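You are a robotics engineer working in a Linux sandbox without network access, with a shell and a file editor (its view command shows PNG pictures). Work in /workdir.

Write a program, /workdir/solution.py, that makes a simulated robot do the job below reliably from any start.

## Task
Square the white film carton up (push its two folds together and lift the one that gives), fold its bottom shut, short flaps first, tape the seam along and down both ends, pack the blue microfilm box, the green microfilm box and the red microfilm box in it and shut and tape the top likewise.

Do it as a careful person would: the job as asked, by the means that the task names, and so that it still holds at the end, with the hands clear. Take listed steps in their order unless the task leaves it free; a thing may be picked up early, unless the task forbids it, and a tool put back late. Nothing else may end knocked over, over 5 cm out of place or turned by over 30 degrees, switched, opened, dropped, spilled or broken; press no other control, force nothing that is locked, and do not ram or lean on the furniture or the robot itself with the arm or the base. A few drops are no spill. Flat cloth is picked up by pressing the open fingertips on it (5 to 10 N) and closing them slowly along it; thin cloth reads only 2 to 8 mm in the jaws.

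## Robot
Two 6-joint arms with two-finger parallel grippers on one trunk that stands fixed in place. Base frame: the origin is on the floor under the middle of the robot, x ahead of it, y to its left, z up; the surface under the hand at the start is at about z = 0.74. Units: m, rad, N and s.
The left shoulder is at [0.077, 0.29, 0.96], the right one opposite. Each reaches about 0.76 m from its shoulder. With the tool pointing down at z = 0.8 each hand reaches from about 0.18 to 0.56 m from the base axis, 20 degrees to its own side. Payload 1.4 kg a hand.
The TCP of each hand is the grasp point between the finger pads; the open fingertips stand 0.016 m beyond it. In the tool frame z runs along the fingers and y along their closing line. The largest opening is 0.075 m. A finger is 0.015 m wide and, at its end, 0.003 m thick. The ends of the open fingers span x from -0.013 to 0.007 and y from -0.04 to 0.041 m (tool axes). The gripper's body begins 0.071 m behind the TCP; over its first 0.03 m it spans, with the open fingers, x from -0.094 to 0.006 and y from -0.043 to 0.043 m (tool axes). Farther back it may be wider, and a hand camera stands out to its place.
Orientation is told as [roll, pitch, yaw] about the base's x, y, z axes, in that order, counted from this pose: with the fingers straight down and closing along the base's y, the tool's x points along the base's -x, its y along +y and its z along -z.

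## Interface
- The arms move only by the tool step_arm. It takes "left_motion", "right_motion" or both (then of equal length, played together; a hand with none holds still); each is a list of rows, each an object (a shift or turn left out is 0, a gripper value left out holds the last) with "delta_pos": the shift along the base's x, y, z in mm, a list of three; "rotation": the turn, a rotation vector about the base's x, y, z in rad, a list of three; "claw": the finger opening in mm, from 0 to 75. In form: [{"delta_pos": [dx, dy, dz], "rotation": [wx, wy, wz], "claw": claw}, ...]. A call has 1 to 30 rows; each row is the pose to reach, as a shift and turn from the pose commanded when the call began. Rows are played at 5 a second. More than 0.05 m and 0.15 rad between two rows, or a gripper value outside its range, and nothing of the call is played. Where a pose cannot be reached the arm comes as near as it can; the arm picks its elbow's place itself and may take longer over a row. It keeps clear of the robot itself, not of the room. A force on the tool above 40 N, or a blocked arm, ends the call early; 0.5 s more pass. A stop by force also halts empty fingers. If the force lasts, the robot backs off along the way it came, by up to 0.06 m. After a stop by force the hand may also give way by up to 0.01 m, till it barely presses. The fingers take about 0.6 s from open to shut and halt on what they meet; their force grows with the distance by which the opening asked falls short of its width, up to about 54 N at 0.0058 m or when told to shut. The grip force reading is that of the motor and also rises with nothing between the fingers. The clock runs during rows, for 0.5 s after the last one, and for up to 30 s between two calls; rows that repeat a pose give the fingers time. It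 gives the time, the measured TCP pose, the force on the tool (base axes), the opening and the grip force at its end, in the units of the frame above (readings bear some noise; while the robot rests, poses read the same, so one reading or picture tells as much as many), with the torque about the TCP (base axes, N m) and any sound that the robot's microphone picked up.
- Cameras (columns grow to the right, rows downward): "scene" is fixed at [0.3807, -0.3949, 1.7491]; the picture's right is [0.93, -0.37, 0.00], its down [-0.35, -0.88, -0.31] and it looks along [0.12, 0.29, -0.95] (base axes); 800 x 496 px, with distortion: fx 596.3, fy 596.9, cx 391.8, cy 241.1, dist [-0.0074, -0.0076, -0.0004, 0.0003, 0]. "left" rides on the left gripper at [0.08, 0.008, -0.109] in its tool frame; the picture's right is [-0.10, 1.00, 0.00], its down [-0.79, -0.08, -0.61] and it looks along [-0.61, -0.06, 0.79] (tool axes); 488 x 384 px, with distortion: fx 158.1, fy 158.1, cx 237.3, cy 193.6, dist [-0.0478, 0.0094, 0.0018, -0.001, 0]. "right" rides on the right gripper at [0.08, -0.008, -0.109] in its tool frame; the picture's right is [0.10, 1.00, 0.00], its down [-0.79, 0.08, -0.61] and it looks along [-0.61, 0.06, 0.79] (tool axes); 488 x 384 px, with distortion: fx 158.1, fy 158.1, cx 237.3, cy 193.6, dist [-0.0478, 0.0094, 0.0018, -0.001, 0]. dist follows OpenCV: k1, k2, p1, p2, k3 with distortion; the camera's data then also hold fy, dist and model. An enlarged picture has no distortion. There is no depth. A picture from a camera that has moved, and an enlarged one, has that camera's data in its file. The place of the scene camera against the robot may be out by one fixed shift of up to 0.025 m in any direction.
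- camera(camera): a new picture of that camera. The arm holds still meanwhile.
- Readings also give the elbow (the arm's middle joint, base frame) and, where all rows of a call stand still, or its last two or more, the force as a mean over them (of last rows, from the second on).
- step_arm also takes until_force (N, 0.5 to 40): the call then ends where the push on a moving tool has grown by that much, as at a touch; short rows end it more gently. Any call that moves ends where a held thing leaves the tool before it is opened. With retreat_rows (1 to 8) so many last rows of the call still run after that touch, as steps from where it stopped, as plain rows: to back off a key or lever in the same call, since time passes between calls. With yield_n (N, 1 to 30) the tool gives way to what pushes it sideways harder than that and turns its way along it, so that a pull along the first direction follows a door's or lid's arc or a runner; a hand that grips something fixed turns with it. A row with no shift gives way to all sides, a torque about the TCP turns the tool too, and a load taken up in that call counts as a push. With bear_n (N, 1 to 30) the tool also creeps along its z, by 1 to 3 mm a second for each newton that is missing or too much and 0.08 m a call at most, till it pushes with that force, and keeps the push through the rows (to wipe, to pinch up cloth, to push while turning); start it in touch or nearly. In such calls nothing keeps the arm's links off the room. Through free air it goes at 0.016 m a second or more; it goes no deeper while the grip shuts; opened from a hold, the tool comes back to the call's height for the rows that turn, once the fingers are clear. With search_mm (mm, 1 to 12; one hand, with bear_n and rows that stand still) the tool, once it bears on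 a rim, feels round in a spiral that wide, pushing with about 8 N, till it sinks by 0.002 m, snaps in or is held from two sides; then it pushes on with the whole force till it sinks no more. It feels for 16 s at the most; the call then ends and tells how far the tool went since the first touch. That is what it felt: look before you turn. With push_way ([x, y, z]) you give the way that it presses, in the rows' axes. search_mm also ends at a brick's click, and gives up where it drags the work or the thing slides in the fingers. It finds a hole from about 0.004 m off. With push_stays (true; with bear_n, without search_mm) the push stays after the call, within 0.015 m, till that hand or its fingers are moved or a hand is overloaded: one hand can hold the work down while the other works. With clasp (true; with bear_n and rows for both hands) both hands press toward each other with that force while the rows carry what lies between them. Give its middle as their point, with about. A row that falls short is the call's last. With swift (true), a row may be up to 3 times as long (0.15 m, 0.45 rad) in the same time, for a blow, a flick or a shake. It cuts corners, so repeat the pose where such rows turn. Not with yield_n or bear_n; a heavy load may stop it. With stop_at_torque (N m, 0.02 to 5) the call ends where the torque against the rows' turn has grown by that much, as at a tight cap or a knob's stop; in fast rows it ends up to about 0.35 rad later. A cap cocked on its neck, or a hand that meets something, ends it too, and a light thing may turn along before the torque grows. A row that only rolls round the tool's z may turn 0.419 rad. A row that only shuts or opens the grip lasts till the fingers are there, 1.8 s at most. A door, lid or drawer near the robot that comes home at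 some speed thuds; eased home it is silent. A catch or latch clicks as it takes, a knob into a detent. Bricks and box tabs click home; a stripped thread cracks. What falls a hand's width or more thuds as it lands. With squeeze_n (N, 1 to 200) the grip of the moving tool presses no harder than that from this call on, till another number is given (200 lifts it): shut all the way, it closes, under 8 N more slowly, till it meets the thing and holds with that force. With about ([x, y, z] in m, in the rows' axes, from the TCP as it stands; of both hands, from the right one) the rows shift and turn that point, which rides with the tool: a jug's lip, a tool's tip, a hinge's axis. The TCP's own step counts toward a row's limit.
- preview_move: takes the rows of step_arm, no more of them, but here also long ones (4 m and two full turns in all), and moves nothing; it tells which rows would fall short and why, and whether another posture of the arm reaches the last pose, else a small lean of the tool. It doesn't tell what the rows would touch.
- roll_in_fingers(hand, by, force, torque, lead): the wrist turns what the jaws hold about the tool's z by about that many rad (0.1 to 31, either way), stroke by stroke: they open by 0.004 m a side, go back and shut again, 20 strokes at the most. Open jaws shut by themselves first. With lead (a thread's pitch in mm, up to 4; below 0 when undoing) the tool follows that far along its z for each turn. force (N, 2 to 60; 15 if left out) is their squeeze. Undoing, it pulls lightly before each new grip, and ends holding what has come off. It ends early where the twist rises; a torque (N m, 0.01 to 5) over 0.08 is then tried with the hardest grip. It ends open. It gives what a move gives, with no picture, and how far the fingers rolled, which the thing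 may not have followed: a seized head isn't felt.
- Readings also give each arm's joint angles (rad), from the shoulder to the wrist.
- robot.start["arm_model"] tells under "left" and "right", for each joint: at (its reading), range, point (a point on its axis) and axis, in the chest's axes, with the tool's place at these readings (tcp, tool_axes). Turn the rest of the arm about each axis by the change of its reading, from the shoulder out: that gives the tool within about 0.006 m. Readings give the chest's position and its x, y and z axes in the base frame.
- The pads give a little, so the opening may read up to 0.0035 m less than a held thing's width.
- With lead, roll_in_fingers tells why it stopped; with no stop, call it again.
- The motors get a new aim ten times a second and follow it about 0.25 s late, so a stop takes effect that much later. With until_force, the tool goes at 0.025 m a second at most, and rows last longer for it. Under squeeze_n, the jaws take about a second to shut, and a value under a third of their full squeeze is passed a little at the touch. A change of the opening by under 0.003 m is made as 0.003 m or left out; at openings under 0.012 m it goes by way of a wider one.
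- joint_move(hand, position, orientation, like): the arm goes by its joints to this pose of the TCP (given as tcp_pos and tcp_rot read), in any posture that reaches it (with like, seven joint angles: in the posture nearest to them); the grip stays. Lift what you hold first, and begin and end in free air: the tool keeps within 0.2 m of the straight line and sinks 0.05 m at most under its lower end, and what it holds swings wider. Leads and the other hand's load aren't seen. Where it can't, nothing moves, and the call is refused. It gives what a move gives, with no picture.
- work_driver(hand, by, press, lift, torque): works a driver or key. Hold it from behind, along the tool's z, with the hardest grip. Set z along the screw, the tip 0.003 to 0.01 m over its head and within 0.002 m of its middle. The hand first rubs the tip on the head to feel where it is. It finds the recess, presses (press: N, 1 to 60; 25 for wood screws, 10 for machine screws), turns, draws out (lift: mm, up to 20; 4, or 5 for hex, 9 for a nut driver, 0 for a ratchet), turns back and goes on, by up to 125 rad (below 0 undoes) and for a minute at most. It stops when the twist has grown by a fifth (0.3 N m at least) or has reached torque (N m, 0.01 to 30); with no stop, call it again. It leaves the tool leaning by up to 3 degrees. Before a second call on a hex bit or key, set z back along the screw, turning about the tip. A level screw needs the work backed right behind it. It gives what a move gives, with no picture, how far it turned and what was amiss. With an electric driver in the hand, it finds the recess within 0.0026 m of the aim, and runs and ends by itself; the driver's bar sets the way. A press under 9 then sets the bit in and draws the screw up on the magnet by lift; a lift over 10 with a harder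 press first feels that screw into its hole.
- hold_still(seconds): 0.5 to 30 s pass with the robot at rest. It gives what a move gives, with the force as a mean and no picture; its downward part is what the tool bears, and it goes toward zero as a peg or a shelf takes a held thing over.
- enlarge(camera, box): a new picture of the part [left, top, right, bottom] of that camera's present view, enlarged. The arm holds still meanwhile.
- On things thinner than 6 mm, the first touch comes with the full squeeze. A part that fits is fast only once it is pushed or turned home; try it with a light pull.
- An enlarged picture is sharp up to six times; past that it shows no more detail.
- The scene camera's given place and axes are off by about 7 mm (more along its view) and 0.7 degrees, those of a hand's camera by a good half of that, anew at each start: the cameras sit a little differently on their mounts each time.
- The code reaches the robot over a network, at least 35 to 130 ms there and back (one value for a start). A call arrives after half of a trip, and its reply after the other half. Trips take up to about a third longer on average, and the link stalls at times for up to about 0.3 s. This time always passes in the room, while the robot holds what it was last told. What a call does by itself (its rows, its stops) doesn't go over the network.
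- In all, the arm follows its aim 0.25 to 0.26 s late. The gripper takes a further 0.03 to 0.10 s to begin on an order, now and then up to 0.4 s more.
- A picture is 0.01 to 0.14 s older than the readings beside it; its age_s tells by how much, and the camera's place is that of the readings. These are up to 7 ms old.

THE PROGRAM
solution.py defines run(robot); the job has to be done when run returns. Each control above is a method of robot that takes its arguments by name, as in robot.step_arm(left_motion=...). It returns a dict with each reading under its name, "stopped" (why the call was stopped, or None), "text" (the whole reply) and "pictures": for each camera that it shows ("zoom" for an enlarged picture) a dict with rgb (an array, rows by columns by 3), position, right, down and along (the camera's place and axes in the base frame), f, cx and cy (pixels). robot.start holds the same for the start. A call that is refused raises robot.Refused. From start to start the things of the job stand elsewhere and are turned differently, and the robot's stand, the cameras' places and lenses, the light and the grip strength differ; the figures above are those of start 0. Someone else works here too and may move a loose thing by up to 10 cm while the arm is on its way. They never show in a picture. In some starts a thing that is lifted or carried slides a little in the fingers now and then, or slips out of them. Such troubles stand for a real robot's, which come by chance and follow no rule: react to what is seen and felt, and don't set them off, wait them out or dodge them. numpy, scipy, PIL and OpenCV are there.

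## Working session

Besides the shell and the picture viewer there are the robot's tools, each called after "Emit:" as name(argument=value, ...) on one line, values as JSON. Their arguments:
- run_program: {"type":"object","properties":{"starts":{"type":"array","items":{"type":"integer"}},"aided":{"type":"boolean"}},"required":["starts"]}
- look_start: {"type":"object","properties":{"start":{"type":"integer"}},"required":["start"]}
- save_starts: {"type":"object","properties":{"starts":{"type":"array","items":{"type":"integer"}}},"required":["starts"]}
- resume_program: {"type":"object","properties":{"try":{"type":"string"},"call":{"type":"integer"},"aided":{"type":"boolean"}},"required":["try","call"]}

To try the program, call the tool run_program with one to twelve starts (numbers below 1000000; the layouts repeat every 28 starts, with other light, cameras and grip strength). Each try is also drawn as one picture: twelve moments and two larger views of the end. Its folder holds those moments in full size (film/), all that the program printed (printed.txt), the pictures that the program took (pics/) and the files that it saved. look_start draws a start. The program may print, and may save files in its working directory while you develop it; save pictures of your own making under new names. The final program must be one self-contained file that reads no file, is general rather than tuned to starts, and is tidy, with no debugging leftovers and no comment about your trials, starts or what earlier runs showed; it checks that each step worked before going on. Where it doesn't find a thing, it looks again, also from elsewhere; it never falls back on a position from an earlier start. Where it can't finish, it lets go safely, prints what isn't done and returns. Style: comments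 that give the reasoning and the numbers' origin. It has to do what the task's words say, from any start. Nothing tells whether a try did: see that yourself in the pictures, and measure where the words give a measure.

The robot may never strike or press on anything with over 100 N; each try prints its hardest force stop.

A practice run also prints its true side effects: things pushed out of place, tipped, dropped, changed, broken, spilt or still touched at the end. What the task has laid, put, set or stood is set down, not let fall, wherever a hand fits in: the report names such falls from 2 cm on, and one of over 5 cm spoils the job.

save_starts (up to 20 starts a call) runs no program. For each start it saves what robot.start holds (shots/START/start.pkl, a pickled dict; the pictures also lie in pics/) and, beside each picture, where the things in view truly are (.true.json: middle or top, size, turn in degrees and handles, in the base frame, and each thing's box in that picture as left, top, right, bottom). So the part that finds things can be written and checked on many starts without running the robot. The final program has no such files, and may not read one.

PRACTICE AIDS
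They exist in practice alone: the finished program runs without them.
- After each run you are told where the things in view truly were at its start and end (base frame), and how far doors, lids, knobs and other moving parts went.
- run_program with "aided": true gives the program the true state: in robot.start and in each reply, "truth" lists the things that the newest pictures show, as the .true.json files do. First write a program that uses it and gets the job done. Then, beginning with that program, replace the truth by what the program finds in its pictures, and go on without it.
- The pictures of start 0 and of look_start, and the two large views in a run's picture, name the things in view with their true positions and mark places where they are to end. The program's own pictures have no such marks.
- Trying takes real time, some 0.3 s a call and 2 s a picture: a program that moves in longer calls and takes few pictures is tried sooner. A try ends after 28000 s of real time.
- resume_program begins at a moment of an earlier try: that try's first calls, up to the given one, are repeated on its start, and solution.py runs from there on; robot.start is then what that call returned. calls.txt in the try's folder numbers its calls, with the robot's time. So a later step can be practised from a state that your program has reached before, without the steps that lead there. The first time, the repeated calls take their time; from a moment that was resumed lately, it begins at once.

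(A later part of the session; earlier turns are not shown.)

```bash
cd /workdir && cat p/30_things.py p/35_view.py
```

```text
# ---------------------------------------------------------------- the things of the job
# Sizes are those of the job's own things, measured once from enlarged pictures.

TABLE = 0.74
LONG, WIDE, CARD = 0.12, 0.085, 0.0035     # half length and width between the inner faces; thickness
WALL, END_WALL, FLAP = 0.058, 0.0545, 0.085    # half heights of the long and short walls; flap length
OPEN, SHUT = (0, 0, 0, 0), (90, 90, 90, 90)    # flap angles: near, left, far, right
SPRUNG = 42                                # where a long flap that has been shut springs back to
BOX = np.array([0.049, 0.02, 0.049])       # half sizes of a microfilm box
COLOURS = ("blue", "green", "red")
FLAT = 2.0                                 # degrees between the walls of the flat carton
JAWS_OPEN = 0.072
FORK = 0.04
STRADDLE = 0.05                            # the opening with which one hand holds both long flaps down


@dataclass
class Carton:
    """The carton at a place on the table: x away from the robot, y along its length to the left.
    Lying, the place is under its lower long wall and the upper flaps face the robot."""
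    place: np.ndarray
    standing: bool = False
    square: float = 90.0                   # angle between a long and a short wall
    upper: tuple = OPEN
    lower: tuple = OPEN
    taped: bool = False                    # whether tape holds the upper flaps down
    sealed: bool = False                   # and whether it runs all the way, down both ends

    def middle(self):
        """The frame in the middle of the tube, z toward the upper flaps."""
        if self.standing:
            return self.place @ pose(EZ * (WALL + (FLAP if self.lower == OPEN else CARD)))
        a = rad(self.square)
        return self.place @ pose([0, -WIDE * math.cos(a), WIDE * math.sin(a) + CARD], rot(EY, -np.pi / 2))

    def top(self):
        """The frame in the middle of the opening, at the height of the long flaps' creases."""
        return self.middle() @ pose(EZ * WALL)

    def plates(self):
        """Walls and flaps as boxes: a pose and half sizes each."""
        a, middle, plates = rad(self.square), self.middle(), {}
        across = WIDE * np.array([math.sin(a), -math.cos(a), 0])
        corners = [-across - LONG * EY, -across + LONG * EY, across + LONG * EY, across - LONG * EY]
        for i in range(4):
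            p, q = corners[i], corners[(i + 1) % 4]
            along, half, height = unit(q - p), np.linalg.norm(q - p) / 2, (WALL, END_WALL)[i % 2]
            out = np.cross(EZ, along)
            plates["wall %d" % i] = (middle @ pose((p + q + out * CARD) / 2, axes(out, along)),
                                     [half, height, CARD / 2])
            for end, angles in ((1, self.upper), (-1, self.lower)):
                c, s = math.cos(rad(angles[i])), math.sin(rad(angles[i]))
                way, face = end * EZ * c - out * s, out * c + end * EZ * s
                centre = (p + q + way * FLAP + face * CARD) / 2 + end * EZ * height
                plates["flap %d %d" % (i, end)] = (middle @ pose(centre, axes(face, along)),
                                                   [half, FLAP / 2, CARD / 2])
        return plates


# The tape gun's frame, as it lies: x from the handle to the roller, z up. The tape leaves toward +y.
ROLLER, ROLLER_R = np.array([0.141, -0.05, 0.0]), 0.0125
ROLL, ROLL_R = np.array([0.034, 0.0075, 0.0]), 0.055
HANDLE_Y, GUN_HALF = -0.017, np.array([0.154, 0.063, 0.029])
UPSIDE_DOWN = pose(np.zeros(3), np.diag([1.0, -1.0, -1.0]))
HEAD = (pose([0.066, 0, 0]), (0.088, *GUN_HALF[1:]))
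HANDLE = (pose([-0.092, HANDLE_Y, 0]), (0.0615, 0.011, 0.015))
GUN_BALLS = np.array([(x, HANDLE_Y, 0, 0.016) for x in np.linspace(-0.14, -0.03, 6)]
                     + [(*(ROLL + 0.03 * rot(EZ, a)[:, 0]), 0.029) for a in np.arange(8) * np.pi / 4]
                     + [(x, y, z, 0.0125) for x, y in ((0.141, -0.05), (0.137, -0.03), (0.11, -0.028))
                        for z in (-0.016, 0.016)])
BOX_BALLS = np.array([(x, 0, z, 0.02) for x in np.linspace(-0.032, 0.032, 3) for z in np.linspace(-0.029, 0.029, 3)])


@dataclass(frozen=True)
class Kind:
    """What is needed to find, grip and carry a loose thing."""
    title: str
    hand: str
    lookouts: list                         # places and headings from which that hand looks for it
    blocks: list                           # its shape as an obstacle
    balls: np.ndarray                      # and as a load
    width: float                           # in the jaws
    gaps: tuple                            # between the open hand and other things: wanted, and the least
    squeeze: float
    weight: float
    middle: tuple = (0, 0, 0)


BOX_LOOKOUTS = [(0.38, 0.1, 1.04, -20), (0.46, 0.2, 1.04, -20), (0.46, 0.4, 1.04, 0), (0.3, 0, 1.04, -40)]
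GUN_LOOKOUTS = [(0.42, -0.5, 0.96, -20), (0.4, -0.62, 0.96, -20), (0.32, -0.42, 1.0, -20), (0.25, -0.66, 1.0, -20)]
KINDS = {colour: Kind(colour + " box", "left", BOX_LOOKOUTS, [(np.eye(4), BOX)], BOX_BALLS,
                      width=0.04, gaps=(0.012, 0.003), squeeze=20, weight=1.5) for colour in COLOURS}
KINDS["gun"] = Kind("tape gun", "right", GUN_LOOKOUTS, [HEAD, HANDLE], GUN_BALLS,
                    width=0.022, gaps=(0.003,), squeeze=200, weight=4.3, middle=(0.02, 0, 0))


def leaning(side, lean, pitch=0.0, turn=0.0):
    """Fingers down and closing along x, the wrist leaning toward the side's end (+1 left) and back toward
    the robot by pitch, all turned about the vertical. The camera is on the left. Angles in degrees."""
    down = [0, -side * math.sin(rad(lean)), -math.cos(rad(lean))]
    return rot(EZ, rad(turn)) @ rot(EY, -rad(pitch)) @ axes(down, EY)


def on_flap(out, crease, angle, r):
    """A point on a flap's outer face, r from its crease, with the flap's direction and outward normal."""
    c, s = math.cos(rad(angle)), math.sin(rad(angle))
    way, face = EZ * c - out * s, out * c + EZ * s
    return crease + way * r + face * CARD, way, face


def fork(side, angle):
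    """Jaws open by FORK astride a short flap, with the pad of the outer finger on it."""
    point, _, _ = on_flap(side * EY, side * EY * LONG - EZ * CARD, angle, 0.062)
    lean = np.interp(angle, [0, 55], [0, 18])
    return tip_pose(point, rot(EX, -side * rad(lean)) @ rot(EY, -rad(43)) @ DOWN, TIP + side * EY * FORK / 2)


def creaser(side, angle):
    """Shut fingertips on the middle of a short flap. The left hand has its slanted side toward the flap,
    so it must lean farther to stay clear of it."""
    point, _, face = on_flap(side * EY, side * EY * LONG - EZ * CARD, angle, 0.06)
    lean = np.interp(angle, [0, 105], [58, 34] if side > 0 else [42, 20])
    return tip_pose(point + 0.0015 * face, leaning(side, lean, 15 if side > 0 else 25))


def presser(height):
    """The right gripper with its slanted side level, which is long enough to lie on both short flaps."""
    z = rot(EZ, rad(2)) @ rot(EX, -rad(49.5)) @ EY
    return tip_pose([-0.034, 0.066, height], axes(z, EZ), (-0.006, 0, 0.016))


def flap_grip(side):
    """Jaws on the left or right short flap, in the frame of the carton's middle. So high up, the arms only
    reach with their wrists well back."""
    return pose([-0.012, side * (LONG + CARD / 2), END_WALL + FLAP - 0.01], rot(EY, -rad(43)) @ DOWN)


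def prod(side, gap):
    """Two spread fingertips on the left or right end wall, in the frame of the carton's middle. These
    leans reach a carton that is 0.1 m out of place, and keep both grippers 15 mm clear of it."""
    R = leaning(1, 62, 25) if side > 0 else leaning(-1, 27, 52)
    return tip_pose([0, side * (LONG + CARD + gap), 0.01], R, (-side * 0.0065, 0, 0.016))


def edge_grip(slant, bend=0.0):
    """The left jaws on the free edge of the far long flap, in the frame of the carton's middle. They point
    to the right, slant degrees from square to that edge, and bend the flap outward."""
    R = axes(-EZ * math.cos(rad(slant)) - EY * math.sin(rad(slant)), -EZ)
    return pose([WIDE + CARD / 2, 0.02, WALL + FLAP - 0.014], rot(EY, rad(bend)) @ R)


def long_grip(side, angle):
    """The left jaws round the left edge of the far (+1) or near long flap. They point nearly along its
    crease, so that folding it is mostly a roll of the wrist."""
    point, way, face = on_flap(side * EX, side * EX * WIDE, angle, 0.052)
    slant = rad(70 if side > 0 else 80)
    return pose(point - face * CARD / 2 + EY * 0.103, axes(-way * math.cos(slant) - EY * math.sin(slant), -way))


def anchor(angle, lift=0.0):
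    """The right fingertips on the far flap, as upright as the wrist allows, so that their pads bite."""
    point, _, face = on_flap(EX, EX * WIDE, angle, 0.055)
    return tip_pose(point + face * lift - EY * 0.075, leaning(-1, 11, 10))


def holder(angle, lift=0.0):
    """The left hand, open by STRADDLE, with its near fingertip on the near flap. When that is shut, the
    other fingertip is on the far flap."""
    point, _, face = on_flap(-EX, -EX * WIDE, angle, WIDE - 0.018)
    R = leaning(1, 36, np.interp(angle, [0, 90], [15, 0]), 22)
    return tip_pose(point + face * lift + EY * 0.078, R, TIP - np.sign(R[0, 1]) * EY * (STRADDLE / 2 + 0.001))


def steadier(lift=0.0):
    """The shut left fingertips on the lid. Of all poses this keeps the left arm farthest above the right
    one, while that leads the gun down the left end wall."""
    heading = rot(EZ, rad(-42))
    R = axes(heading @ rot(EY, -rad(32)) @ -EZ, -heading[:, 0]) @ rot(EZ, rad(-26))
    return tip_pose([-0.018, 0.062, CARD + lift], R)


def clasp(side, slant, turn):
    """A shut hand's tips at the origin, on an end wall; a slant of 90 degrees is square to it. Only the
    pads bite, and they only touch within 30 degrees of that. The hand is rolled by turn, top away."""
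    z = rot(EY, rad(25)) @ [math.cos(rad(slant)), -side * math.sin(rad(slant)), 0]
    return tip_pose(np.zeros(3), axes(z, -side * EY) @ rot(EZ, -side * rad(turn)), (0.005, 0, 0.016))


def gun_grip(flip, x, lean=0, tilt=0):
    """The tool in the gun's frame, from above on the handle; flip 1 has the camera toward the roller.
    With a lean the wrist stays back toward the handle's end. A tilt turns it about the handle.
    It goes as deep as leaves 5 mm under the lower one of the open fingertips."""
    t = rad(tilt)
    depth = (GUN_HALF[2] - 0.005 - (JAWS_OPEN / 2 + 0.003) * abs(math.sin(t))) / abs(math.cos(t)) - TIP[2]
    return backed(pose([x, HANDLE_Y, 0], rot(EX, t) @ rot(EY, -rad(lean)) @ axes(-EZ, flip * EX)), -depth)


def box_grip(flip, x=0.0, lean=0, tilt=0, depth=0.014):
    """The tool in a box's frame (x along it, z up), on its two large faces and depth below its top."""
    return pose([x, 0, BOX[2] - depth], rot(EX, rad(tilt)) @ rot(EY, -rad(lean)) @ axes(-EZ, flip * EX))


def gun_at(y, z, lean):
    """The gun's pose with its roller over the seam, the handle leaning to the left by lean degrees."""
    return tip_pose([0, y, z], axes(-EX, -rot(EX, -rad(lean)) @ EZ), ROLLER)


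# ---------------------------------------------------------------- pictures

CORNERS = np.array([(x, y, z) for x in (-1, 1) for y in (-1, 1) for z in (-1, 1)], float)


def block(T, half):
    return app(T, CORNERS * half)


def drum(middle, radius, half):
    return np.array([middle + radius * rot(EZ, a)[:, 0] + z * EZ
                     for a in np.arange(20) * np.pi / 10 for z in (-half, half)])


def placed(parts):
    return lambda T: [app(T, part) for part in parts]


def grown(mask, pixels):
    """A mask made larger by so many pixels, or smaller if below zero."""
    disc = cv2.getStructuringElement(cv2.MORPH_ELLIPSE, (2 * abs(pixels) + 1,) * 2)
    return (cv2.dilate if pixels > 0 else cv2.erode)(mask.astype(np.uint8), disc) > 0


def patches(mask, least):
    """The pixels of each connected patch of at least that many, the largest first."""
    _, labels, stats, _ = cv2.connectedComponentsWithStats(mask.astype(np.uint8))
    area = stats[1:, cv2.CC_STAT_AREA]
    return [np.argwhere(labels == i + 1)[:, ::-1] for i in np.argsort(-area) if area[i] >= least]


class View:
    """A picture freed of its distortion and sorted into colours.

    Colours are told by two log ratios, blue to red and green to both, which shade does not change. They
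    are counted from the table's, which takes out the camera's cast. On that scale card and labels lie at
    (-0.45, 0), the boxes at (0.6, 0), (-0.2, 0.5) and (-1.6, -0.5), and tape at (-1.65, 0.1); the limits
    below lie about halfway between."""

    def __init__(self, picture, fix, bare, tint=None):
        """bare(view) gives pixels that should mostly show the bare table. If these are few, tint stands in:
        the table's colour in that camera's last picture."""
        self.K = np.array([[picture["f"], 0, picture["cx"]], [0, picture.get("fy", picture["f"]), picture["cy"]],
                           [0, 0, 1]])
        self.T = fix @ pose(picture["position"], axes(picture["along"], picture["right"]))
        rgb = cv2.undistort(picture["rgb"], self.K, np.array(picture.get("dist", np.zeros(5)), float))
        rgb = cv2.GaussianBlur(rgb.astype(np.float32), (0, 0), 0.7)
        self.light = rgb.max(2)
        self.edges = cv2.Canny(rgb[..., 0].astype(np.uint8), 30, 60, L2gradient=True) > 0
        self.shape = self.light.shape
        self.x, self.y, _ = self.on_level(np.dstack(np.indices(self.shape)[::-1]), TABLE).transpose(2, 0, 1)
        red, green, blue = np.log(rgb + 6).transpose(2, 0, 1)
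        values = np.dstack([blue - red, green - (red + blue) / 2, self.light])
        sample = values[bare(self) & (self.light > 50)]
        if len(sample) > (300 if tint is None else 3000):
            bluer = np.abs(sample[:, 0] - np.percentile(sample[:, 0], 75)) < 0.2       # the rest may be card
            tint = np.median(sample[bluer], 0)
        if tint is None:
            raise Failed("the table is not in view")
        self.tint = tint
        u, v, light = ((values - tint * [1, 1, 0]) / [1, 1, tint[2]]).transpose(2, 0, 1)
        lit, plain = light > 0.22, np.abs(v) < 0.14
        self.blueness, self.greenness = u, v
        self.colour = {"table": lit & plain & (u > -0.23) & (u < 0.3),
                       "white": (light > 0.42) & plain & (u < -0.23) & (u > -0.9),
                       "blue": lit & plain & (u > 0.36),
                       "green": lit & (v > 0.24) & (u > -0.8),
                       "red": lit & (v < -0.22) & (u < -0.7),
                       "orange": lit & (v > -0.2) & (u < -1.0)}
        # The floor is as pale as card and the furniture as brown as tape, so only the table's outline counts.
        near = (self.x > 0.1) & (self.x < 1.2) & (np.abs(self.y) < 1.1)
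        found = patches(grown(self.colour["table"] & near, -2), 100)
        large = [patch for patch in found if len(patch) > len(found[0]) / 30] or [np.zeros((1, 2), int)]
        self.outline = cv2.convexHull(np.vstack(large))[:, 0]
        self.open = self.fill(self.outline)

    def fill(self, pixels):
        return cv2.fillConvexPoly(np.zeros(self.shape, np.uint8), cv2.convexHull(pixels), 1) > 0

    def px(self, points):
        c = (np.asarray(points, float) - self.T[:3, 3]) @ self.T[:3, :3]
        return c[..., :2] / np.maximum(c[..., 2:], 0.01) * self.K[[0, 1], [0, 1]] + self.K[:2, 2]

    def on_level(self, pixels, z):
        """Where the rays through these pixels come down to the height z."""
        flat = (np.asarray(pixels, float) - self.K[:2, 2]) / self.K[[0, 1], [0, 1]]
        rays = flat @ self.T[:3, :2].T + self.T[:3, 2]
        return self.T[:3, 3] + rays * (z - self.T[2, 3]) / np.minimum(rays[..., 2:], -1e-3)

    def cover(self, parts):
        """The pixels that these convex parts fill."""
        mask = np.zeros(self.shape, np.uint8)
        for part in filter(len, map(self.ahead, parts)):
            corners = np.rint(16 * np.clip(self.px(part), -5000, 5000)).astype(np.int32)
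            cv2.fillConvexPoly(mask, cv2.convexHull(corners), 1, shift=4)
        return mask.view(bool)

    def ahead(self, part):
        """The corners of as much of a convex part as lies before the camera."""
        depth = (part - self.T[:3, 3]) @ self.T[:3, 2] - 0.02
        cuts = [part[i] + (part[k] - part[i]) * depth[i] / (depth[i] - depth[k])
                for i in np.flatnonzero(depth > 0) for k in np.flatnonzero(depth <= 0)]
        return np.vstack([part[depth > 0], *cuts])

    def cover_balls(self, balls, extra):
        mask = np.zeros(self.shape, np.uint8)
        depth = (balls[:, :3] - self.T[:3, 3]) @ self.T[:3, 2]
        for (u, v), radius, d in zip(self.px(balls[:, :3]), balls[:, 3], depth):
            if d > 0.05:
                cv2.circle(mask, (int(u), int(v)), int((radius + extra) * self.K[0, 0] / d), 1, -1)
        return mask.view(bool)

    def votes(self, wanted, hidden=False, doubtful=False):
        """+1 where a pixel speaks for a thing of the wanted colours, -1 where the table shows, else 0."""
        plus = np.any([self.colour[name] for name in wanted], axis=0) & self.open & np.logical_not(doubtful)
        return (plus.astype(np.float32) - self.colour["table"]) * np.logical_not(hidden)

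    def total(self, votes, parts):
        corners = [np.clip(self.px(part), -2000, 2000) for part in parts]
        every = np.vstack(corners)
        low = np.maximum(every.min(0), 0).astype(int)
        high = np.maximum(every.max(0) + 2, 0).astype(int)
        votes = votes[low[1]:high[1], low[0]:high[0]]
        if not votes.size:
            return 0.0
        mask = np.zeros(votes.shape, np.uint8)
        for c in corners:
            cv2.fillConvexPoly(mask, cv2.convexHull(np.rint(16 * (c - low)).astype(np.int32)), 1, shift=4)
        return cv2.mean(votes, mask)[0] * cv2.countNonZero(mask)

    def share(self, votes, part, unseen=0.0):
        """The mean vote over a part; as much of it as lies outside the picture counts as `unseen`."""
        inside = self.cover([part])
        seen = min(inside.sum() / self.area(part), 1.0)
        return seen * votes[inside].sum() / max(inside.sum(), 1) + (1 - seen) * unseen

    def area(self, part):
        return cv2.contourArea(cv2.convexHull(self.px(part).astype(np.float32))) + 1

    def match(self, votes, parts):
        """Shares of the parts' outline where the picture bears it out, and where it speaks against it."""
        inside = self.cover(parts)
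        width = max(2, int(math.sqrt(inside.sum()) / 30))
        rim, ring = grown(inside, -width) & ~grown(inside, -2 * width), grown(inside, 2 * width) & ~grown(inside, width)
        if rim.sum() < 20 or ring.sum() < 20:
            return 0.0, 1.0
        return (min((votes[rim] > 0).mean(), (votes[ring] < 0).mean()),
                (votes[rim] < 0).mean() + (votes[ring] > 0).mean())


def climb(score, start, steps, rounds=5):
    """The best score near start and where it is, in steps that are halved from round to round. Each step
    from start costs a few pixels' worth, so that what the picture can't tell stays as it was."""
    start, steps = np.array(start, float), np.array(steps, float)
    best, value = start, score(start)
    moves = [s * e for e in np.diag(steps) for s in (-1, 1)]
    moves += [a + b for a in moves[:2] for b in moves[2:4]]
    for halving in range(rounds):
        better = True
        while better:
            better = False
            for move in moves:
                trial = best + move / 2 ** halving
                result = score(trial) - 3 * np.linalg.norm((trial - start) / steps)
                if result > value:
                    best, value, better = trial, result, True
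    return value, best


def xy_yaw(T):
    return np.array([T[0, 3], T[1, 3], yaw_of(T)])


def fit_pose(view, terms, guesses, rounds=5):
    """The pose on a level, starting from each of the guesses, at which the parts of all terms (pairs of
    votes and a function giving the parts for a pose) gather the most votes."""
    z = guesses[0][2, 3]

    def score(p):
        T = flat_pose(*p, z)
        return sum(view.total(votes, parts(T)) for votes, parts in terms)

    rough = max((climb(score, xy_yaw(T), (0.016, 0.016, 0.16), 2) for T in guesses), key=lambda r: r[0])[1]
    return flat_pose(*climb(score, rough, (0.008, 0.008, 0.08), rounds)[1], z)


def find_tips(view, empty, T):
    """The pixel at which the shut fingertips of a tool, read to be at T, truly show; None if unsure.
    Fingers are what is no longer blue over the table, or far darker than any shadow over card."""
    wedge = app(T, [(x, s * half, z) for z, slant, half in ((0.016, -0.0035, 0.002), (0, -0.019, 0.004))
                    for x in (slant, 0.007) for s in (-1, 1)])
    tip = view.px(app(T, TIP))
    along = unit(tip - view.px(T[:3, 3]))
    mm = view.K[0, 0] / np.linalg.norm(app(T, TIP) - view.T[:3, 3]) / 1000

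    def end(pixels):
        reach = pixels @ along
        middle = pixels[reach > reach.max() - 5 * mm].mean(0)
        return middle + along * (reach.max() - middle @ along)

    blue, card = grown(empty.colour["table"], -1), empty.colour["white"] & empty.open
    fingers = blue & (view.blueness < empty.blueness - 0.12) | card & (view.light < 0.62 * empty.light)
    # The camera may be out by 25 + 7 mm, and by 0.7 degrees at a metre.
    near = cv2.circle(np.zeros(view.shape, np.uint8), tip.astype(int), int(75 * mm), 1, -1) > 0
    found = patches(grown(grown(fingers & near, 1), -1), 150 * mm * mm)
    if not found:
        return None
    point = end(found[0])
    ahead = cv2.circle(np.zeros(view.shape, np.uint8), point.astype(int), int(8 * mm), 1, -1) > 0
    if (near & (blue | card))[ahead].mean() < 0.9:
        return None
    return tip + point - end(np.argwhere(view.cover([wedge]))[:, ::-1]) + 0.5 * along
```

```bash
cd /workdir && cat p/20_hands.py && cat dev.py && cat mk.py && cat t28.py t29.py
```

```text
# ---------------------------------------------------------------- moving

ARM_GAP = 0.03                             # the robot refuses to bring its arms much nearer to each other
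NO_BALLS = np.zeros((0, 4))
LONGEST_ROW = 0.048, 0.145                 # m and rad, just within what the robot accepts
FELL_SHORT = re.compile(r"(\w+) hand out of reach.*?row (\d+).*?short by ([\d.]+) m and ([\d.]+)")


def rows_along(ways, step, turn):
    """Rows, each a pose for every hand, that lead them together through their lists of poses."""
    rows = []
    for k in range(min(map(len, ways.values())) - 1):
        n = max(1, math.ceil(max(max(np.divide(apart(w[k], w[k + 1]), (step, turn))) for w in ways.values())))
        rows += [{h: between(w[k], w[k + 1], (i + 1) / n) for h, w in ways.items()} for i in range(n)]
    return rows


class Hands:
    """Both arms: what they were last told, where they are, and moves along lines or round obstacles."""

    def __init__(self, robot):
        self.robot = robot
        self.reply = robot.start
        # The robot's own model of each arm gives poses as they are read and told. Ours gives them as they
        # truly are, once the zeros of its joints are known; all but `read` and `told` goes by ours.
        self.model = {h: Arm(robot.start, h) for h in HANDS}
        self.arm = {h: Arm(robot.start, h) for h in HANDS}
        self.told = {h: self.read(h) for h in HANDS}
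        self.aim = dict(self.told)
        self.load = {h: NO_BALLS for h in HANDS}               # balls of what is carried, in the tool frame
        self.weight = {h: [] for h in HANDS}                   # and its weight as a load
        self.pressing = set()                                  # hands that stay where they bear on something
        self.heard = ""                                        # the sounds during the last move

    def obstacles(self):
        return {}

    def read(self, hand):
        turn = Rotation.from_euler("xyz", self.reply[hand + "_tcp_rot"]).as_matrix()
        return pose(self.reply[hand + "_tcp_pos"], turn @ DOWN)

    def at(self, hand):
        q = self.joints(hand)
        return self.arm[hand].fk(q) @ inv(self.model[hand].fk(q)) @ self.read(hand)

    def as_read(self, hand, T):
        q = self.arm[hand].ik(T, -1.0)
        if q is None:
            raise Failed("a pose is out of reach")
        return self.model[hand].fk(q)

    def set_zeros(self, hand, zeros):
        self.arm[hand].at = self.model[hand].at - zeros
        self.aim[hand] = self.at(hand)

    def joints(self, hand):
        return np.array(self.reply[hand + "_joint angles"])[JOINTS]

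    def width(self, hand):
        return self.reply[hand + "_width"]

    def shape(self, hand, opening=None):
        return np.vstack([gripper_balls(self.width(hand) if opening is None else opening), self.load[hand]])

    def carry(self, hand, grip=None, balls=NO_BALLS, weight=0.0, middle=(0, 0, 0)):
        """Note what a hand holds; grip is the tool's pose in the thing's frame."""
        back = np.eye(4) if grip is None else inv(grip)
        self.load[hand] = moved_balls(back, balls)
        self.weight[hand] = [(app(back, middle), -weight * EZ)]

    def pushing(self, hand, T, force=(0, 0, 0), at=TIP):
        """The aim with which the tool rests at T, bears what it carries and pushes with this force."""
        return self.arm[hand].against(T, self.weight[hand] + [(at, -np.asarray(force, float))])

    def wait(self, seconds):
        self.reply = self.robot.hold_still(seconds=seconds)

    def go(self, left=None, right=None, step=0.03, turn=0.1, claw=None, rest=0, **options):
        """Straight moves through one pose or a list of them for each hand, by step and turn a row, with
        `rest` still rows at the end. claw gives openings in m."""
        claw = claw or {}
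        goals = {h: T if isinstance(T, list) else [T] for h, T in zip(HANDS, (left, right)) if T is not None}
        ways = {h: [self.told[h]] + [self.as_read(h, T) for T in goals[h]] for h in goals}
        count = max([len(w) for w in ways.values()] + [2])
        ways.update({h: [self.told[h]] * count for h in claw if h not in ways})
        rows = rows_along(ways, step, turn)
        rows += rows[-1:] * rest
        self.heard = ""
        try:
            while rows := rows[self.play(rows[:30], claw, options):]:
                rows[:1] = rows_along({h: [self.told[h], rows[0][h]] for h in ways}, *LONGEST_ROW)
        except Failed:
            self.aim.update({h: self.at(h) for h in goals})
            raise
        self.aim.update({h: goals[h][-1] for h in goals})

    def play(self, rows, claw, options):
        """One call of the robot; returns how many of the rows are done with."""
        told, read = dict(self.told), {h: self.read(h) for h in HANDS}
        motion = {h + "_motion": [{"delta_pos": (1e3 * (row[h][:3, 3] - told[h][:3, 3])).tolist(),
                                   "rotation": rotvec(row[h][:3, :3] @ told[h][:3, :3].T).tolist(),
                                   **({"claw": 1e3 * claw[h]} if h in claw else {})} for row in rows]
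                  for h in rows[0]}
        self.reply = self.robot.step_arm(**motion, **options)
        self.heard += str(self.reply.get("heard", ""))
        if why := self.reply["stopped"]:
            # The robot counts on from where both tools were at the stop, so a resting hand has let up, too.
            self.told = {**read, **{h: self.read(h) for h in rows[0]}}
            for h in HANDS:
                if h not in rows[0] and apart(read[h], told[h])[0] > 0.003:
                    self.play(rows_along({h: [read[h], told[h]]}, 0.008, 0.05), {}, {})
            if "left the tool" not in why:
                raise Failed("a move was cut short: " + why.split(";")[0])
            if any(len(self.load[h]) for h in rows[0]):
                raise Slipped("what the hand carried has slipped out of the fingers")
            # A flap sliding off an empty hand counts as a lost load, too; that move simply goes on.
            return int(re.search(r"row (\d+)", why).group(1)) - 1
        # A row that falls short is the call's last, and the robot counts on from as far as it got.
        short = FELL_SHORT.findall(self.reply["text"])
        done = min([int(row) for _, row, _, _ in short] + [len(rows)])
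        self.told.update(rows[done - 1])
        for h, _, *lack in short:
            before, lack = ([told] + rows)[done - 1][h], np.array(lack, float)
            # The lack is rounded to a millimetre and a degree, so these count alike: 17 rad to the metre.
            share = np.dot(lack, (17, 1)) / (np.dot(apart(before, self.told[h]), (17, 1)) + 1e-6)
            self.told[h] = between(self.told[h], before, min(share, 1.0))
        if any(float(shift) > 0.006 or float(turn) > 0.04 for _, _, shift, turn in short):
            raise Failed("the %s arm does not get where it should" % short[0][0])
        return done

    def move(self, hand, poses, claw=None, **options):
        self.go(**{hand: poses}, claw=None if claw is None else {hand: claw}, **options)

    def jaws(self, hand, opening, **options):
        self.go(claw={hand: opening}, rest=2, **options)

    def bear(self, hand, force):
        """Push with this force, and no other, from where the tool is, and stay there."""
        self.move(hand, self.pushing(hand, self.at(hand), force), step=0.008, rest=1)
        self.pressing.add(hand)

    def let_up(self, hand):
        self.pressing.discard(hand)
        self.move(hand, self.at(hand), step=0.008, rest=1)
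        self.move(hand, raised(self.aim[hand], 0.04), step=0.01)

    def catch_up(self, ends):
        """Soft arms trail what friction holds back, so add what these hands still lack of their ends."""
        for _ in range(3):
            self.go(**{h: moved(self.aim[h], (T - self.at(h))[:3, 3] * [1, 1, 0]) for h, T in ends.items()},
                    step=0.006, rest=2)

    def room(self, ignore=()):
        return Room({name: box for name, box in self.obstacles().items() if not name.startswith(tuple(ignore))})

    def clearance(self, hand, poses, shape, room, margin=0.06):
        """The least gap to the obstacles over these poses; -1 if one of them is out of reach."""
        joints = []
        for T in poses:
            joints.append(self.arm[hand].ik(T, margin))
            if joints[-1] is None:
                return -1.0
        return min(room.gaps(self.arm[hand].balls(q, shape)).min() for q in joints)

    def gap(self, hand, name, T=None):
        """How near the hand and its load are to the obstacles of this name."""
        room = Room({key: box for key, box in self.obstacles().items() if key.startswith(name)})
        return room.gaps(moved_balls(self.at(hand) if T is None else T, self.shape(hand))).min()

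    def back_off(self, hand):
        """Draw the hand back along its fingers, upward or aside, whichever way is the most open."""
        T = self.at(hand)
        ways = [[moved(T, way * d) for d in (0.012, 0.025, 0.04, 0.055)]
                for way in (-T[:3, 2], EZ, unit(EZ - T[:3, 2] * 1.01), SIDE[hand] * EY, -EX)]
        ways = [way for way in ways if self.arm[hand].slack(way[-1]) > 0.03] or ways[:1]
        way = max(ways, key=lambda way: sum(self.gap(hand, "", T) for T in way))
        self.move(hand, self.pushing(hand, way[-1]), step=0.012)

    def withdraw(self, hand, claw=None):
        self.travel(hand, pose([0.3, SIDE[hand] * 0.4, 1.0], rot(EY, -rad(15)) @ DOWN), claw)
        # Free and empty, a hand rests within 4 mm of what it is told; any more is left over from a stop.
        if not len(self.load[hand]) and np.greater(apart(self.told[hand], self.read(hand)), (0.005, 0.025)).any():
            self.told[hand], self.aim[hand] = self.read(hand), self.at(hand)

    def travel(self, hand, goal, claw=None, ignore=(), margin=0.025, step=0.04):
        """Bring one hand to a pose, round the obstacles and the other arm."""
        arm, other = self.arm[hand], OTHER[hand]
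        goal = self.pushing(hand, goal)
        start, end = arm.ik(self.aim[hand], -0.01), arm.ik(goal, 0.0)
        if end is None:
            raise Failed("a pose is out of the %s arm's reach" % hand)
        start = self.joints(hand) if start is None else start
        room = self.room(ignore)
        shape = self.shape(hand) if claw is None else np.vstack([self.shape(hand), gripper_balls(claw)])
        # The robot keeps its arms apart as it reads them, so that gap goes by its own model.
        mine, fellow = thinned(shape), self.model[other].balls(self.joints(other), thinned(self.shape(other)))

        def gaps(q):
            between_arms = ball_gap(self.model[hand].balls(q, mine), fellow)
            return np.append(room.gaps(arm.balls(q, shape)), between_arms - ARM_GAP)

        # What is nearer than the margin at either end may be passed as near as that, but only near that end.
        ends = [(q, np.minimum(gaps(q), margin) - 0.003) for q in (start, end)]
        if ends[1][1].min() < -0.015:
            log("    goal", dict(zip(room.names + ["arm"], gaps(end).round(3))))  #D
            raise Failed("the %s arm has no room at its goal" % hand)

        def free(q):
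            need = np.min([least + 0.06 * np.abs(q - there).max() for there, least in ends], axis=0)
            return np.all(gaps(q) > np.minimum(need, np.maximum(ends[0][1], ends[1][1])))

        way = find_way(start, end, free, np.maximum(arm.lo + 0.05, [-1.6, -1, 0.4, -2, 0, -3]), arm.hi - 0.05)
        if way is None:
            raise Failed("no free way for the %s arm" % hand)
        poses = []
        for a, b in zip(way, way[1:]):
            n = int(max(np.abs(b - a).max() / 0.09, apart(arm.fk(a), arm.fk(b))[0] / (0.8 * step))) + 1
            poses += [arm.fk(a + (b - a) * (i + 1) / n) for i in range(n)] + [arm.fk(b)]
        self.move(hand, poses[:-1], claw, step=step + 0.008, turn=LONGEST_ROW[1])
import json,pickle,glob,os,sys,time,itertools
from PIL import Image
for f in sorted(glob.glob('/workdir/p/*.py')): exec(compile(open(f).read(),f,'exec'))
if os.path.exists('/workdir/v/a.jpg'): os.remove('/workdir/v/a.jpg')
np.set_printoptions(precision=3, suppress=True, linewidth=220)
def loadpic(path):
    path=path.replace('.png','')
    p=json.load(open(path+'.json')); p['rgb']=np.array(Image.open(path+'.png').convert('RGB')); return p
def start(s): return pickle.load(open(f'/workdir/shots/{s}/start.pkl','rb'))
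def last(n=0): return sorted(glob.glob('/workdir/runs/*'),key=os.path.getmtime)[-1-n]
def mont(ims,out,cols=3,w=None,labels=None):
    ims=[np.array(Image.open(i).convert('RGB')) if isinstance(i,str) else i for i in ims]
    w=w or ims[0].shape[1]
    ims=[cv2.resize(i,(w,int(i.shape[0]*w/i.shape[1])),interpolation=cv2.INTER_AREA if w<i.shape[1] else cv2.INTER_CUBIC) for i in ims]
    h=max(i.shape[0] for i in ims); R=(len(ims)+cols-1)//cols
    W=np.zeros((R*h,cols*w,3),np.uint8)
    for k,i in enumerate(ims):
        if i.ndim==2: i=np.dstack([i]*3)
        i=i.copy()
        if labels: cv2.putText(i,str(labels[k]),(3,14),0,0.5,(255,255,0),1)
        W[k//cols*h:k//cols*h+i.shape[0],k%cols*w:k%cols*w+w]=i
    Image.fromarray(W).save('/workdir/v/'+out,quality=90)
S6=start(6); A={h:Arm(S6,h) for h in HANDS}
def calls(d):
    """all logged calls of a run folder, pictures lazily attached as ['file']"""
    f=open(d+'/calls.pkl','rb'); L=[]
    try:
        while 1: L.append(pickle.load(f))
    except Exception: pass
    F=sorted([p for p in glob.glob(d+'/pics/*.png') if int(os.path.basename(p).split('_')[0])],key=lambda p:int(os.path.basename(p).split('_')[0]))
    C=[c for c in L if c['name'] in ('camera','enlarge')]
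    for c,p in (zip(C,F) if L[0]['t']<1 else zip(C[::-1],F[::-1])): c['file']=p
    T={}; R={}
    for c in L:
        c['dir']=d; R={**R,**c['reply']}; c['reply']={**R,'truth':c['reply'].get('truth',[])}
        T=dict(T); T.update({t['name'].replace('white film ',''):t for t in c['reply'].get('truth',[])}); c['truth']=T
    return L
def tool(r,h): return pose(r[h+'_tcp_pos'],Rotation.from_euler('xyz',r[h+'_tcp_rot']).as_matrix()@DOWN)
def undist(p): return cv2.undistort(p['rgb'],np.array([[p['f'],0,p['cx']],[0,p.get('fy',p['f']),p['cy']],[0,0,1]]),np.array(p.get('dist',np.zeros(5)),float))
def draw(im,v,parts,col=(255,255,0),k=1):
    for q in parts: cv2.polylines(im,[cv2.convexHull(np.int32(16*((np.clip(v.px(q),-2000,2000)+0.5)*k-0.5)))],True,col,1,cv2.LINE_AA,4)
    return im
PAL={'table':(60,110,160),'white':(255,255,255),'blue':(0,0,255),'green':(0,255,0),'red':(255,0,0),'orange':(255,160,0)}
def classes(v):
    im=np.zeros(v.shape+(3,),np.uint8)
    for n,c in PAL.items(): im[v.colour[n]]=c
    im[~v.open]//=2
    return im
def log(*a): print(*a)
def job_at(c,s=6):
    class R: pass
    r=R(); r.start=pickle.load(open(c['dir']+'/start.pk','rb')); b=Job(r); b.reply=c['reply']
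    for k,v in pickle.loads(c['belief']).items(): setattr(b,k,Carton(**v[1]) if isinstance(v,tuple) and len(v)==2 and isinstance(v[0],str) and v[0]=='Carton' else v)
    if hasattr(b,'zeros'):
        for h in HANDS: b.arm[h].at=b.model[h].at-b.zeros[h]
    return b
def rundir(r): return sorted(glob.glob('/workdir/runs/%s*'%r))[0]
def pics(r,tag=''): return [c for c in calls(rundir(r)) if 'file' in c and tag in c['tag']]
def view_at(c):
    b=job_at(c); p=loadpic(c['file']); cam=c['file'].split('_')[-1][:-4]
    if not isinstance(b.fix,dict): return b,p,View(p,b.fix if cam=='scene' else np.eye(4),b.bare)
    return b,p,View(p,b.fix[cam] if cam=='scene' else b.at(cam)@b.fix[cam]@inv(b.read(cam)),b.bare,b.tint.get(cam))
def overlay(c):
    b,p,v=view_at(c); im=undist(p)
    if b.carton is not None: draw(im,v,carton_parts(b.carton),(255,0,0))
    return im
def true_roller(c):
    b=job_at(c); T=c['truth']; t=T['red tape gun']; I=T['carton inside']; top=b.carton.top()
    C=flat_pose(*I['top'][:2],wrap(rad(I['yaw']+90),np.pi),top[2,3])
    G=b.at('right')@inv(TAPING_GRIP)
    x=unit(app(inv(G),t['centre'])-app(inv(G),t['handles'][0])); R=cv2.Rodrigues(np.cross(unit([0.0905,0.017,0]),x))[0]
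    return dict(true=1e3*app(inv(C),t['centre']+G[:3,:3]@R@ROLLER),read=1e3*app(inv(top)@G,ROLLER),centre=1e3*app(inv(G),t['centre']),handle=1e3*app(inv(G),t['handles'][0]),carton=1e3*(inv(top)@C)[:2,3],yaw=np.degrees(yaw_of(inv(top)@C)))
# usage: mk.py [final] [files...]   dev build unless 'final'; RES="run step" resumes
import sys,glob,os,pickle,base64,zlib,py_compile
a=sys.argv[1:]; os.chdir('/workdir')
src=''.join(open(f).read() for f in sorted(glob.glob('p/*.py')))
if a[:1]==['final']:
    src=''.join(l for l in src.splitlines(True) if not l.rstrip().endswith('#D'))
else:
    src+=open('d/spy.py').read()
    res={}
    for item in filter(None,os.environ.get('RES','').split(';')):
        r,k=item.split(); d=glob.glob('runs/%s*'%r)[0]
        S=[]
        try:
            f=open(d+'/steps.pkl','rb')
            while 1: S.append(pickle.load(f))
        except (EOFError,OSError): pass
        if k[0]=='t':
            f=open(d+'/calls.pkl','rb'); C=[]
            try:
                while 1: C.append(pickle.load(f))
            except EOFError: pass
            for c in C: tt=c['t']=c['reply'].get('time_s') or tt
            c=min((c for c in C if c['belief']),key=lambda c:abs(c['t']-float(k[1:])))
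            s=dict(step=-1,name=c['tag'],t=c['t'],snapshot=c['belief'],start=pickle.load(open(d+'/start.pk','rb')))
        else: s=[s for s in S if s['step']==int(k)][0]
        calls=[l.split() for l in open(d+'/calls.txt')]
        n,t=max((int(c[0]),float(c[1])) for c in calls if c[0].isdigit() and float(c[1])<=s['t']+0.051 and c[3] in('step_arm','hold_still'))
        print('resume',os.path.basename(d),'call',n,s['name'],s['t'],t); res[t]=base64.b64encode(zlib.compress(pickle.dumps(s)))
    src+='\nRESUME = %r\nOPT = %s\n'%(res,os.environ.get('OPT','{}'))
    src+=''.join(open(f).read() for f in a or ['d/run.py'])
open('solution.py','w').write(src); py_compile.compile('solution.py',doraise=True)
import sys; args=sys.argv[1:]; __name__='x'
exec(open('dry.py').read())
TR=[]
_p=Hands.play
def play(s,rows,claw,options):
    if 'right' in s.held and 'right' in rows[0] and s.__dict__.get('_tr'):
        for r in rows: TR.append((s._tr,r['right']@inv(s.held['right'][1]),r['right']))
    return _p(s,rows,claw,options)
Hands.play=play
_t=Hands.travel; N=[0]
def travel(s,hand,goal,*a,**k):
    N[0]+=1; s._tr=N[0] if hand=='right' else 0
    try: _t(s,hand,goal,*a,**k)
    finally: s._tr=0
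Hands.travel=travel
for n in args:
    TR.clear(); j=dry(int(n),99)
    sh=A['right'].point[0]
    for k,g in itertools.groupby(TR,key=lambda t:t[0]):
        g=list(g); P=np.array([t[1][:3,3] for t in g]); d=np.hypot(*(P-sh)[:,:2].T)
        print(n,'rows',len(g),'len %.2f'%np.linalg.norm(np.diff(P,axis=0),axis=1).sum(),'zmax %.2f dmax %.2f'%(P[:,2].max(),d.max()),' '.join('(%.2f %.2f %.2f)'%tuple(p) for p in P[np.linspace(0,len(P)-1,7).astype(int)]))
exec(open('dev.py').read())
wall, lid = LONG + CARD + ROLLER_R, CARD + ROLLER_R
way = [(wall+0.03,-0.04,92),(wall + 0.03, lid + 0.02, 85), (0.07, lid + 0.03, 70), (0.02, lid + 0.03, 45), (-0.03, lid + 0.03, 15),(-wall - 0.05, lid + 0.03, -10), (-wall - 0.06, -0.02, -20)]
for lower in (OPEN,SHUT):
  for x,a in ((0.45,5),(0.45,0),(0.49,5),(0.49,1),(0.42,0),(0.42,10)):
    c=Carton(flat_pose(x,BENCH_Y,rad(a),TABLE),True,lower=lower,upper=SHUT); top=c.top(); room=Room(c.plates())
    out=[]
    for p,q in zip(way,way[1:]):
        Ts=[between(top@gun_at(*p)@TAPING_GRIP,top@gun_at(*q)@TAPING_GRIP,f) for f in (0.25,0.5,0.75,1)]
        out.append('%3d/%3d'%(np.degrees(min(A['right'].slack(T) for T in Ts)),1e3*min(room.gaps(np.vstack([moved_balls(T@inv(TAPING_GRIP),GUN_BALLS),moved_balls(T,gripper_balls(0.022))])).min() for T in Ts)))
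    print(lower[0],x,a,*out)
```

```bash
cd /workdir && cat d/spy.py && cat dry.py && ls runs/113* runs/112* | head -60
```

```text
# ================================================================ development harness (not part of the final file)
import builtins, pickle, base64, zlib, traceback, time as _time
np.set_printoptions(precision=3, suppress=True, linewidth=220)
_log = open('log.txt', 'w')
def log(*a): builtins.print(*a, file=_log, flush=True)
class Spy:
    def __init__(s, robot):
        s.r = robot; s.Refused = robot.Refused; s.start = robot.start; s.truth = {}; s.tag = ''; s.f = open('calls.pkl', 'wb'); s.job = None; s.t = robot.start['time_s']
        s.note('start', {}, robot.start)
        pickle.dump({**{k: v for k, v in robot.start.items() if k not in ('pictures', 'text', 'truth')}, 'pictures': {'scene': {'position': robot.start['pictures']['scene']['position']}}}, open('start.pk', 'wb'))
    def note(s, name, kw, r):
        s.t = r.get('time_s', s.t)
        for t in r.get('truth', []): s.truth[t['name'].replace('white film ', '')] = t
        q = {k: v for k, v in r.items() if k not in ('pictures', 'text')}
        q['pictures'] = {c: {k: v for k, v in p.items() if k != 'rgb'} for c, p in r.get('pictures', {}).items()}
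        b = s.job.snapshot() if s.job is not None and name in ('camera', 'enlarge') else None
        pickle.dump(dict(name=name, kw={k: v for k, v in kw.items() if 'motion' not in k}, t=s.t, reply=q, tag=s.tag, belief=b), s.f); s.f.flush()
        for l in r.get('text', '').split('\n'):
            if 'reach' in l or 'short' in l: log('      %.1f' % s.t, l[:400])
            if 'heard' in l: log('      %.1f' % s.t, l[:100])
        if r.get('stopped'): log('      %.1f STOP' % s.t, r['stopped'][:150])
    def dev_gun(s, G, top):
        t = s.truth.get('red tape gun')
        if t: log('    gun true-believed', app(inv(top), t['centre']) - app(inv(top), G[:3, 3]), t)
    def __getattr__(s, name):
        def f(**kw):
            r = getattr(s.r, name)(**kw); s.note(name, kw, r); return r
        return f
def snapshot(job):
    def plain(v): return ('Carton', vars(v).copy()) if isinstance(v, Carton) else v
    return pickle.dumps({k: plain(v) for k, v in vars(job).items() if k not in ('robot', 'arm', 'model', 'reply', 'maybe') and not k.startswith('_')} | {'zeros': {h: job.model[h].at - job.arm[h].at for h in HANDS}})
def restore(job, blob):
    for k, v in pickle.loads(blob).items(): setattr(job, k, Carton(**v[1]) if isinstance(v, tuple) and len(v) == 2 and isinstance(v[0], str) and v[0] == 'Carton' else v)
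    for h in HANDS: job.arm[h].at = job.model[h].at - job.zeros[h]
    del job.zeros
    if getattr(job, 'gun_home', None) is not None: job.home['gun'] = job.gun_home
Hands.snapshot = snapshot
def dev_roller(g):
    r = g.hands.robot
    if not OPT.get('true'): return ''
    r.camera(camera='scene'); T = r.truth; t = T['red tape gun']; I = T['carton inside']
    C = flat_pose(*I['top'][:2], wrap(rad(I['yaw'] + 90), np.pi), g.top[2, 3])
    G = g.hands.at('right') @ inv(TAPING_GRIP)
    x = unit(app(inv(G), t['centre']) - app(inv(G), t['handles'][0])); h = unit([0.0905, 0.017, 0])
    R = cv2.Rodrigues(np.cross(h, x))[0]
    return 'TRUE %s carton %s %.0f' % ((1e3 * app(inv(C), t['centre'] + G[:3, :3] @ R @ ROLLER)).round(), (1e3 * (inv(g.top) @ C)[:2, 3]).round(), np.degrees(yaw_of(inv(g.top) @ C)))
def dev_calibration(job, S, x):
    fix, sheet, z, m = S.unpack(x); o, t = S.misfits(x); eye = S.scene.T[:3, 3]
    log('    eye', (1e3 * (app(fix, eye) - eye)).round(), np.degrees(rotvec(fix[:3, :3])).round(1), 'rim', round(np.median(np.abs(np.concatenate(o))), 2), sum((np.abs(a) < 1.5).sum() for a in o))
    for h in HANDS: log('    ', h, np.degrees(z[h]).round(1), (1e3 * m[h][:3, 3]).round(), 'tips', [round(float(np.hypot(*a)), 1) for (at, _), a in zip(S.tips, t) if at[0] == h])
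def dev_hub(g):
    h = g.hands; r = h.robot
    if not OPT.get('hub'): return ''
    r.camera(camera='scene'); t = r.truth.get('red tape gun'); G = h.at('right') @ inv(TAPING_GRIP)
    return 'true centre, handle', t and (1e3 * app(inv(G), t['centre'])).round(), t and (1e3 * app(inv(G), t['handles'][0])).round()
def dev_drop(job, k):
    if OPT.get('drop') == k:
        del OPT['drop']; job.jaws('right', JAWS_OPEN); job.wait(2); job.view(); job.view('right'); log('    DROPPED', truth_line(job.robot)); raise Slipped('dropped')
# kinematic dry run with perfect perception: reach, clearance and planning for given layouts
exec(open('dev.py').read())
VERB=os.environ.get('V')
def log(*a):
    if VERB: print(*a)
class Refused(Exception): pass
class Fake:
    Refused=Refused
    def __init__(s,st):
        s.start=st; s.r={k:v for k,v in st.items() if k not in('pictures',)}; s.r.update(stopped=None,text=''); s.cmd={h:tool(st,h) for h in HANDS}; s.t=0; s.reset()
    def reset(s): s.m={h:(99,None) for h in HANDS}; s.g={}; s.aa=9
    def dev_gun(s,*a): pass
    def camera(s,**k): pass
    def hold_still(s,seconds): s.t+=seconds; return s.r
    def step_arm(s,**k):
        j=s.job; room=j.room(); M={h:k[h+'_motion'] for h in HANDS if h+'_motion' in k}; base=dict(s.cmd); s.r=dict(s.r)
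        for i in range(len(next(iter(M.values())))):
            s.t+=0.2
            for h,rows in M.items():
                w=rows[i]; T=pose(base[h][:3,3]+np.array(w['delta_pos'])/1e3,cv2.Rodrigues(np.array(w['rotation']))[0]@base[h][:3,:3])
                d,a=apart(T,s.cmd[h]); assert d<0.05 and a<0.15,(d,a)
                s.cmd[h]=T; q=A[h].ik(T,-0.5)
                if q is None: raise Failed('unreachable %s %s'%(h,T[:3,3]))
                mm=np.minimum(q-A[h].lo,A[h].hi-q); s.m[h]=min(s.m[h],(round(np.degrees(mm.min())),int(mm.argmin())+1))
                if 'claw' in w: s.r[h+'_width']=max(w['claw']/1e3,getattr(j,'_w',0) if 'squeeze_n' in k else 0)
                s.r[h+'_tcp_pos']=T[:3,3]; s.r[h+'_tcp_rot']=Rotation.from_matrix(T[:3,:3]@DOWN).as_euler('xyz'); s.r[h+'_joint angles']=np.insert(q,2,0)
                B=A[h].balls(q,gripper_balls(s.r[h+'_width'])); n=len(gripper_balls(0))
                keep=np.r_[gripper_balls(0)[:,2]<-0.06,np.ones(len(B)-n,bool)]
                for nme,g in zip(room.names,room.gaps(B[keep])): key=h[0]+':'+nme.split()[0]; s.g[key]=min(s.g.get(key,9),g)
            Bs=[A[h].balls(np.array(s.r[h+'_joint angles'])[JOINTS],gripper_balls(0.02)) for h in HANDS]; s.aa=min(s.aa,ball_gap(*Bs))
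        s.t+=0.5; s.r['heard']=''; return s.r
class Dry(Job):
    def view(s,camera='scene'): return s
    def calibrate(s): pass
    def spot(s,name,camera,near=None): return near
    def find(s,name): raise Failed('find '+name)
    def find_carton(s,enough=0):
        s.maybe=[]
        s.step_aside(np.vstack(carton_parts(s.carton))); return s
    def check_carton(s): pass
    def bear(s,hand,f): s.pressing.add(hand)
    def check_down(s,*a): pass
    def check_boxes(s,v): pass
    def survey(s): s.step_aside()
    def grip(s,name,choose,**k): s._w=KINDS[name].width; Job.grip(s,name,choose,**k); s._w=0
    def catch_up(s,e): pass
    def check_flaps(s,*h): pass
    def grip_flaps(s,*h): s.go(claw=dict.fromkeys(h,0.003))
    def pushing(s,hand,T,*a):
        P=Job.pushing(s,hand,T,*a); s.__dict__.setdefault('_c',[]).append((P,T)); s._c=s._c[-60:]; return P
    def at(s,hand):
        X=Job.at(s,hand)
        for P,T in s.__dict__.get('_c',[])[::-1]:
            if np.allclose(P,X,atol=1e-6): return T
        return X
    colour={'orange':np.ones((9,9),bool)}
    def px(s,p): return np.zeros((3,2))
    def measure_gun(s,*a): return 0.0
def _feel(s,point,out,start=0.016):
    for l in (start,-0.01): s.lead(s.aim(point,out,l))
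def _lay(s,points,out,total):
    if total==5: points=points[:4]
    if total==15: points=[p for p in points if p[0]<0.115]
    for p in points: s.lead(s.aim(p,out,0,ROLLER_FORCE))
    return points[-1] if total!=18 else points[5]
Taper.hub=lambda s: np.zeros(3)
Taper.feel=_feel; Taper.lay=_lay
def dev_roller(s): return ''
def dev_hub(*a): pass
def dev_drop(*a): pass
def spot(view,name,near=None): return near
LAY=pickle.load(open(os.environ.get('L','layouts0.pkl'),'rb'))
def dry(n,first=0,last=99,quiet=False):
    L=LAY[n]; r=Fake(start(n)); j=Dry(r); r.job=j; j.calibrated=True; j.front,j.left_edge=float(os.environ.get('E',L['front'])),L['left']; j.leaflet=L['leaflet']; j.carton=Carton(L['carton'],square=FLAT); j.loose=dict(L['loose'])
    for k,(name,step) in enumerate(j.steps()):
        if k>last: break
        r.reset(); t=time.time(); err=''
        try: step()
        except Failed as e: err='FAILED '+str(e)
        g={k:round(v*1e3) for k,v in r.g.items() if v<0.012}
        if k>=first and (not quiet or err or g or min(m[0] for m in r.m.values())<3): print(n,k,name[:22],'t=%.0f cpu=%.1f'%(r.t,time.time()-t),*[r.m[h] for h in HANDS],'arms %.0f'%(r.aa*1e3),g,err)
        if err: return j
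    return j
if __name__=='__main__':
    for n in sys.argv[1].split(',') if sys.argv[1]!='all' else sorted(LAY): dry(int(n),*map(int,sys.argv[2:]),quiet=bool(os.environ.get('Q')))
runs/112_start164:
calls.pkl
calls.txt
film
film.png
log.txt
pics
printed.txt
solution.py
start.pk
steps.pkl

runs/113_start164:
calls.pkl
calls.txt
film
film.png
log.txt
pics
printed.txt
solution.py
start.pk
steps.pkl
```

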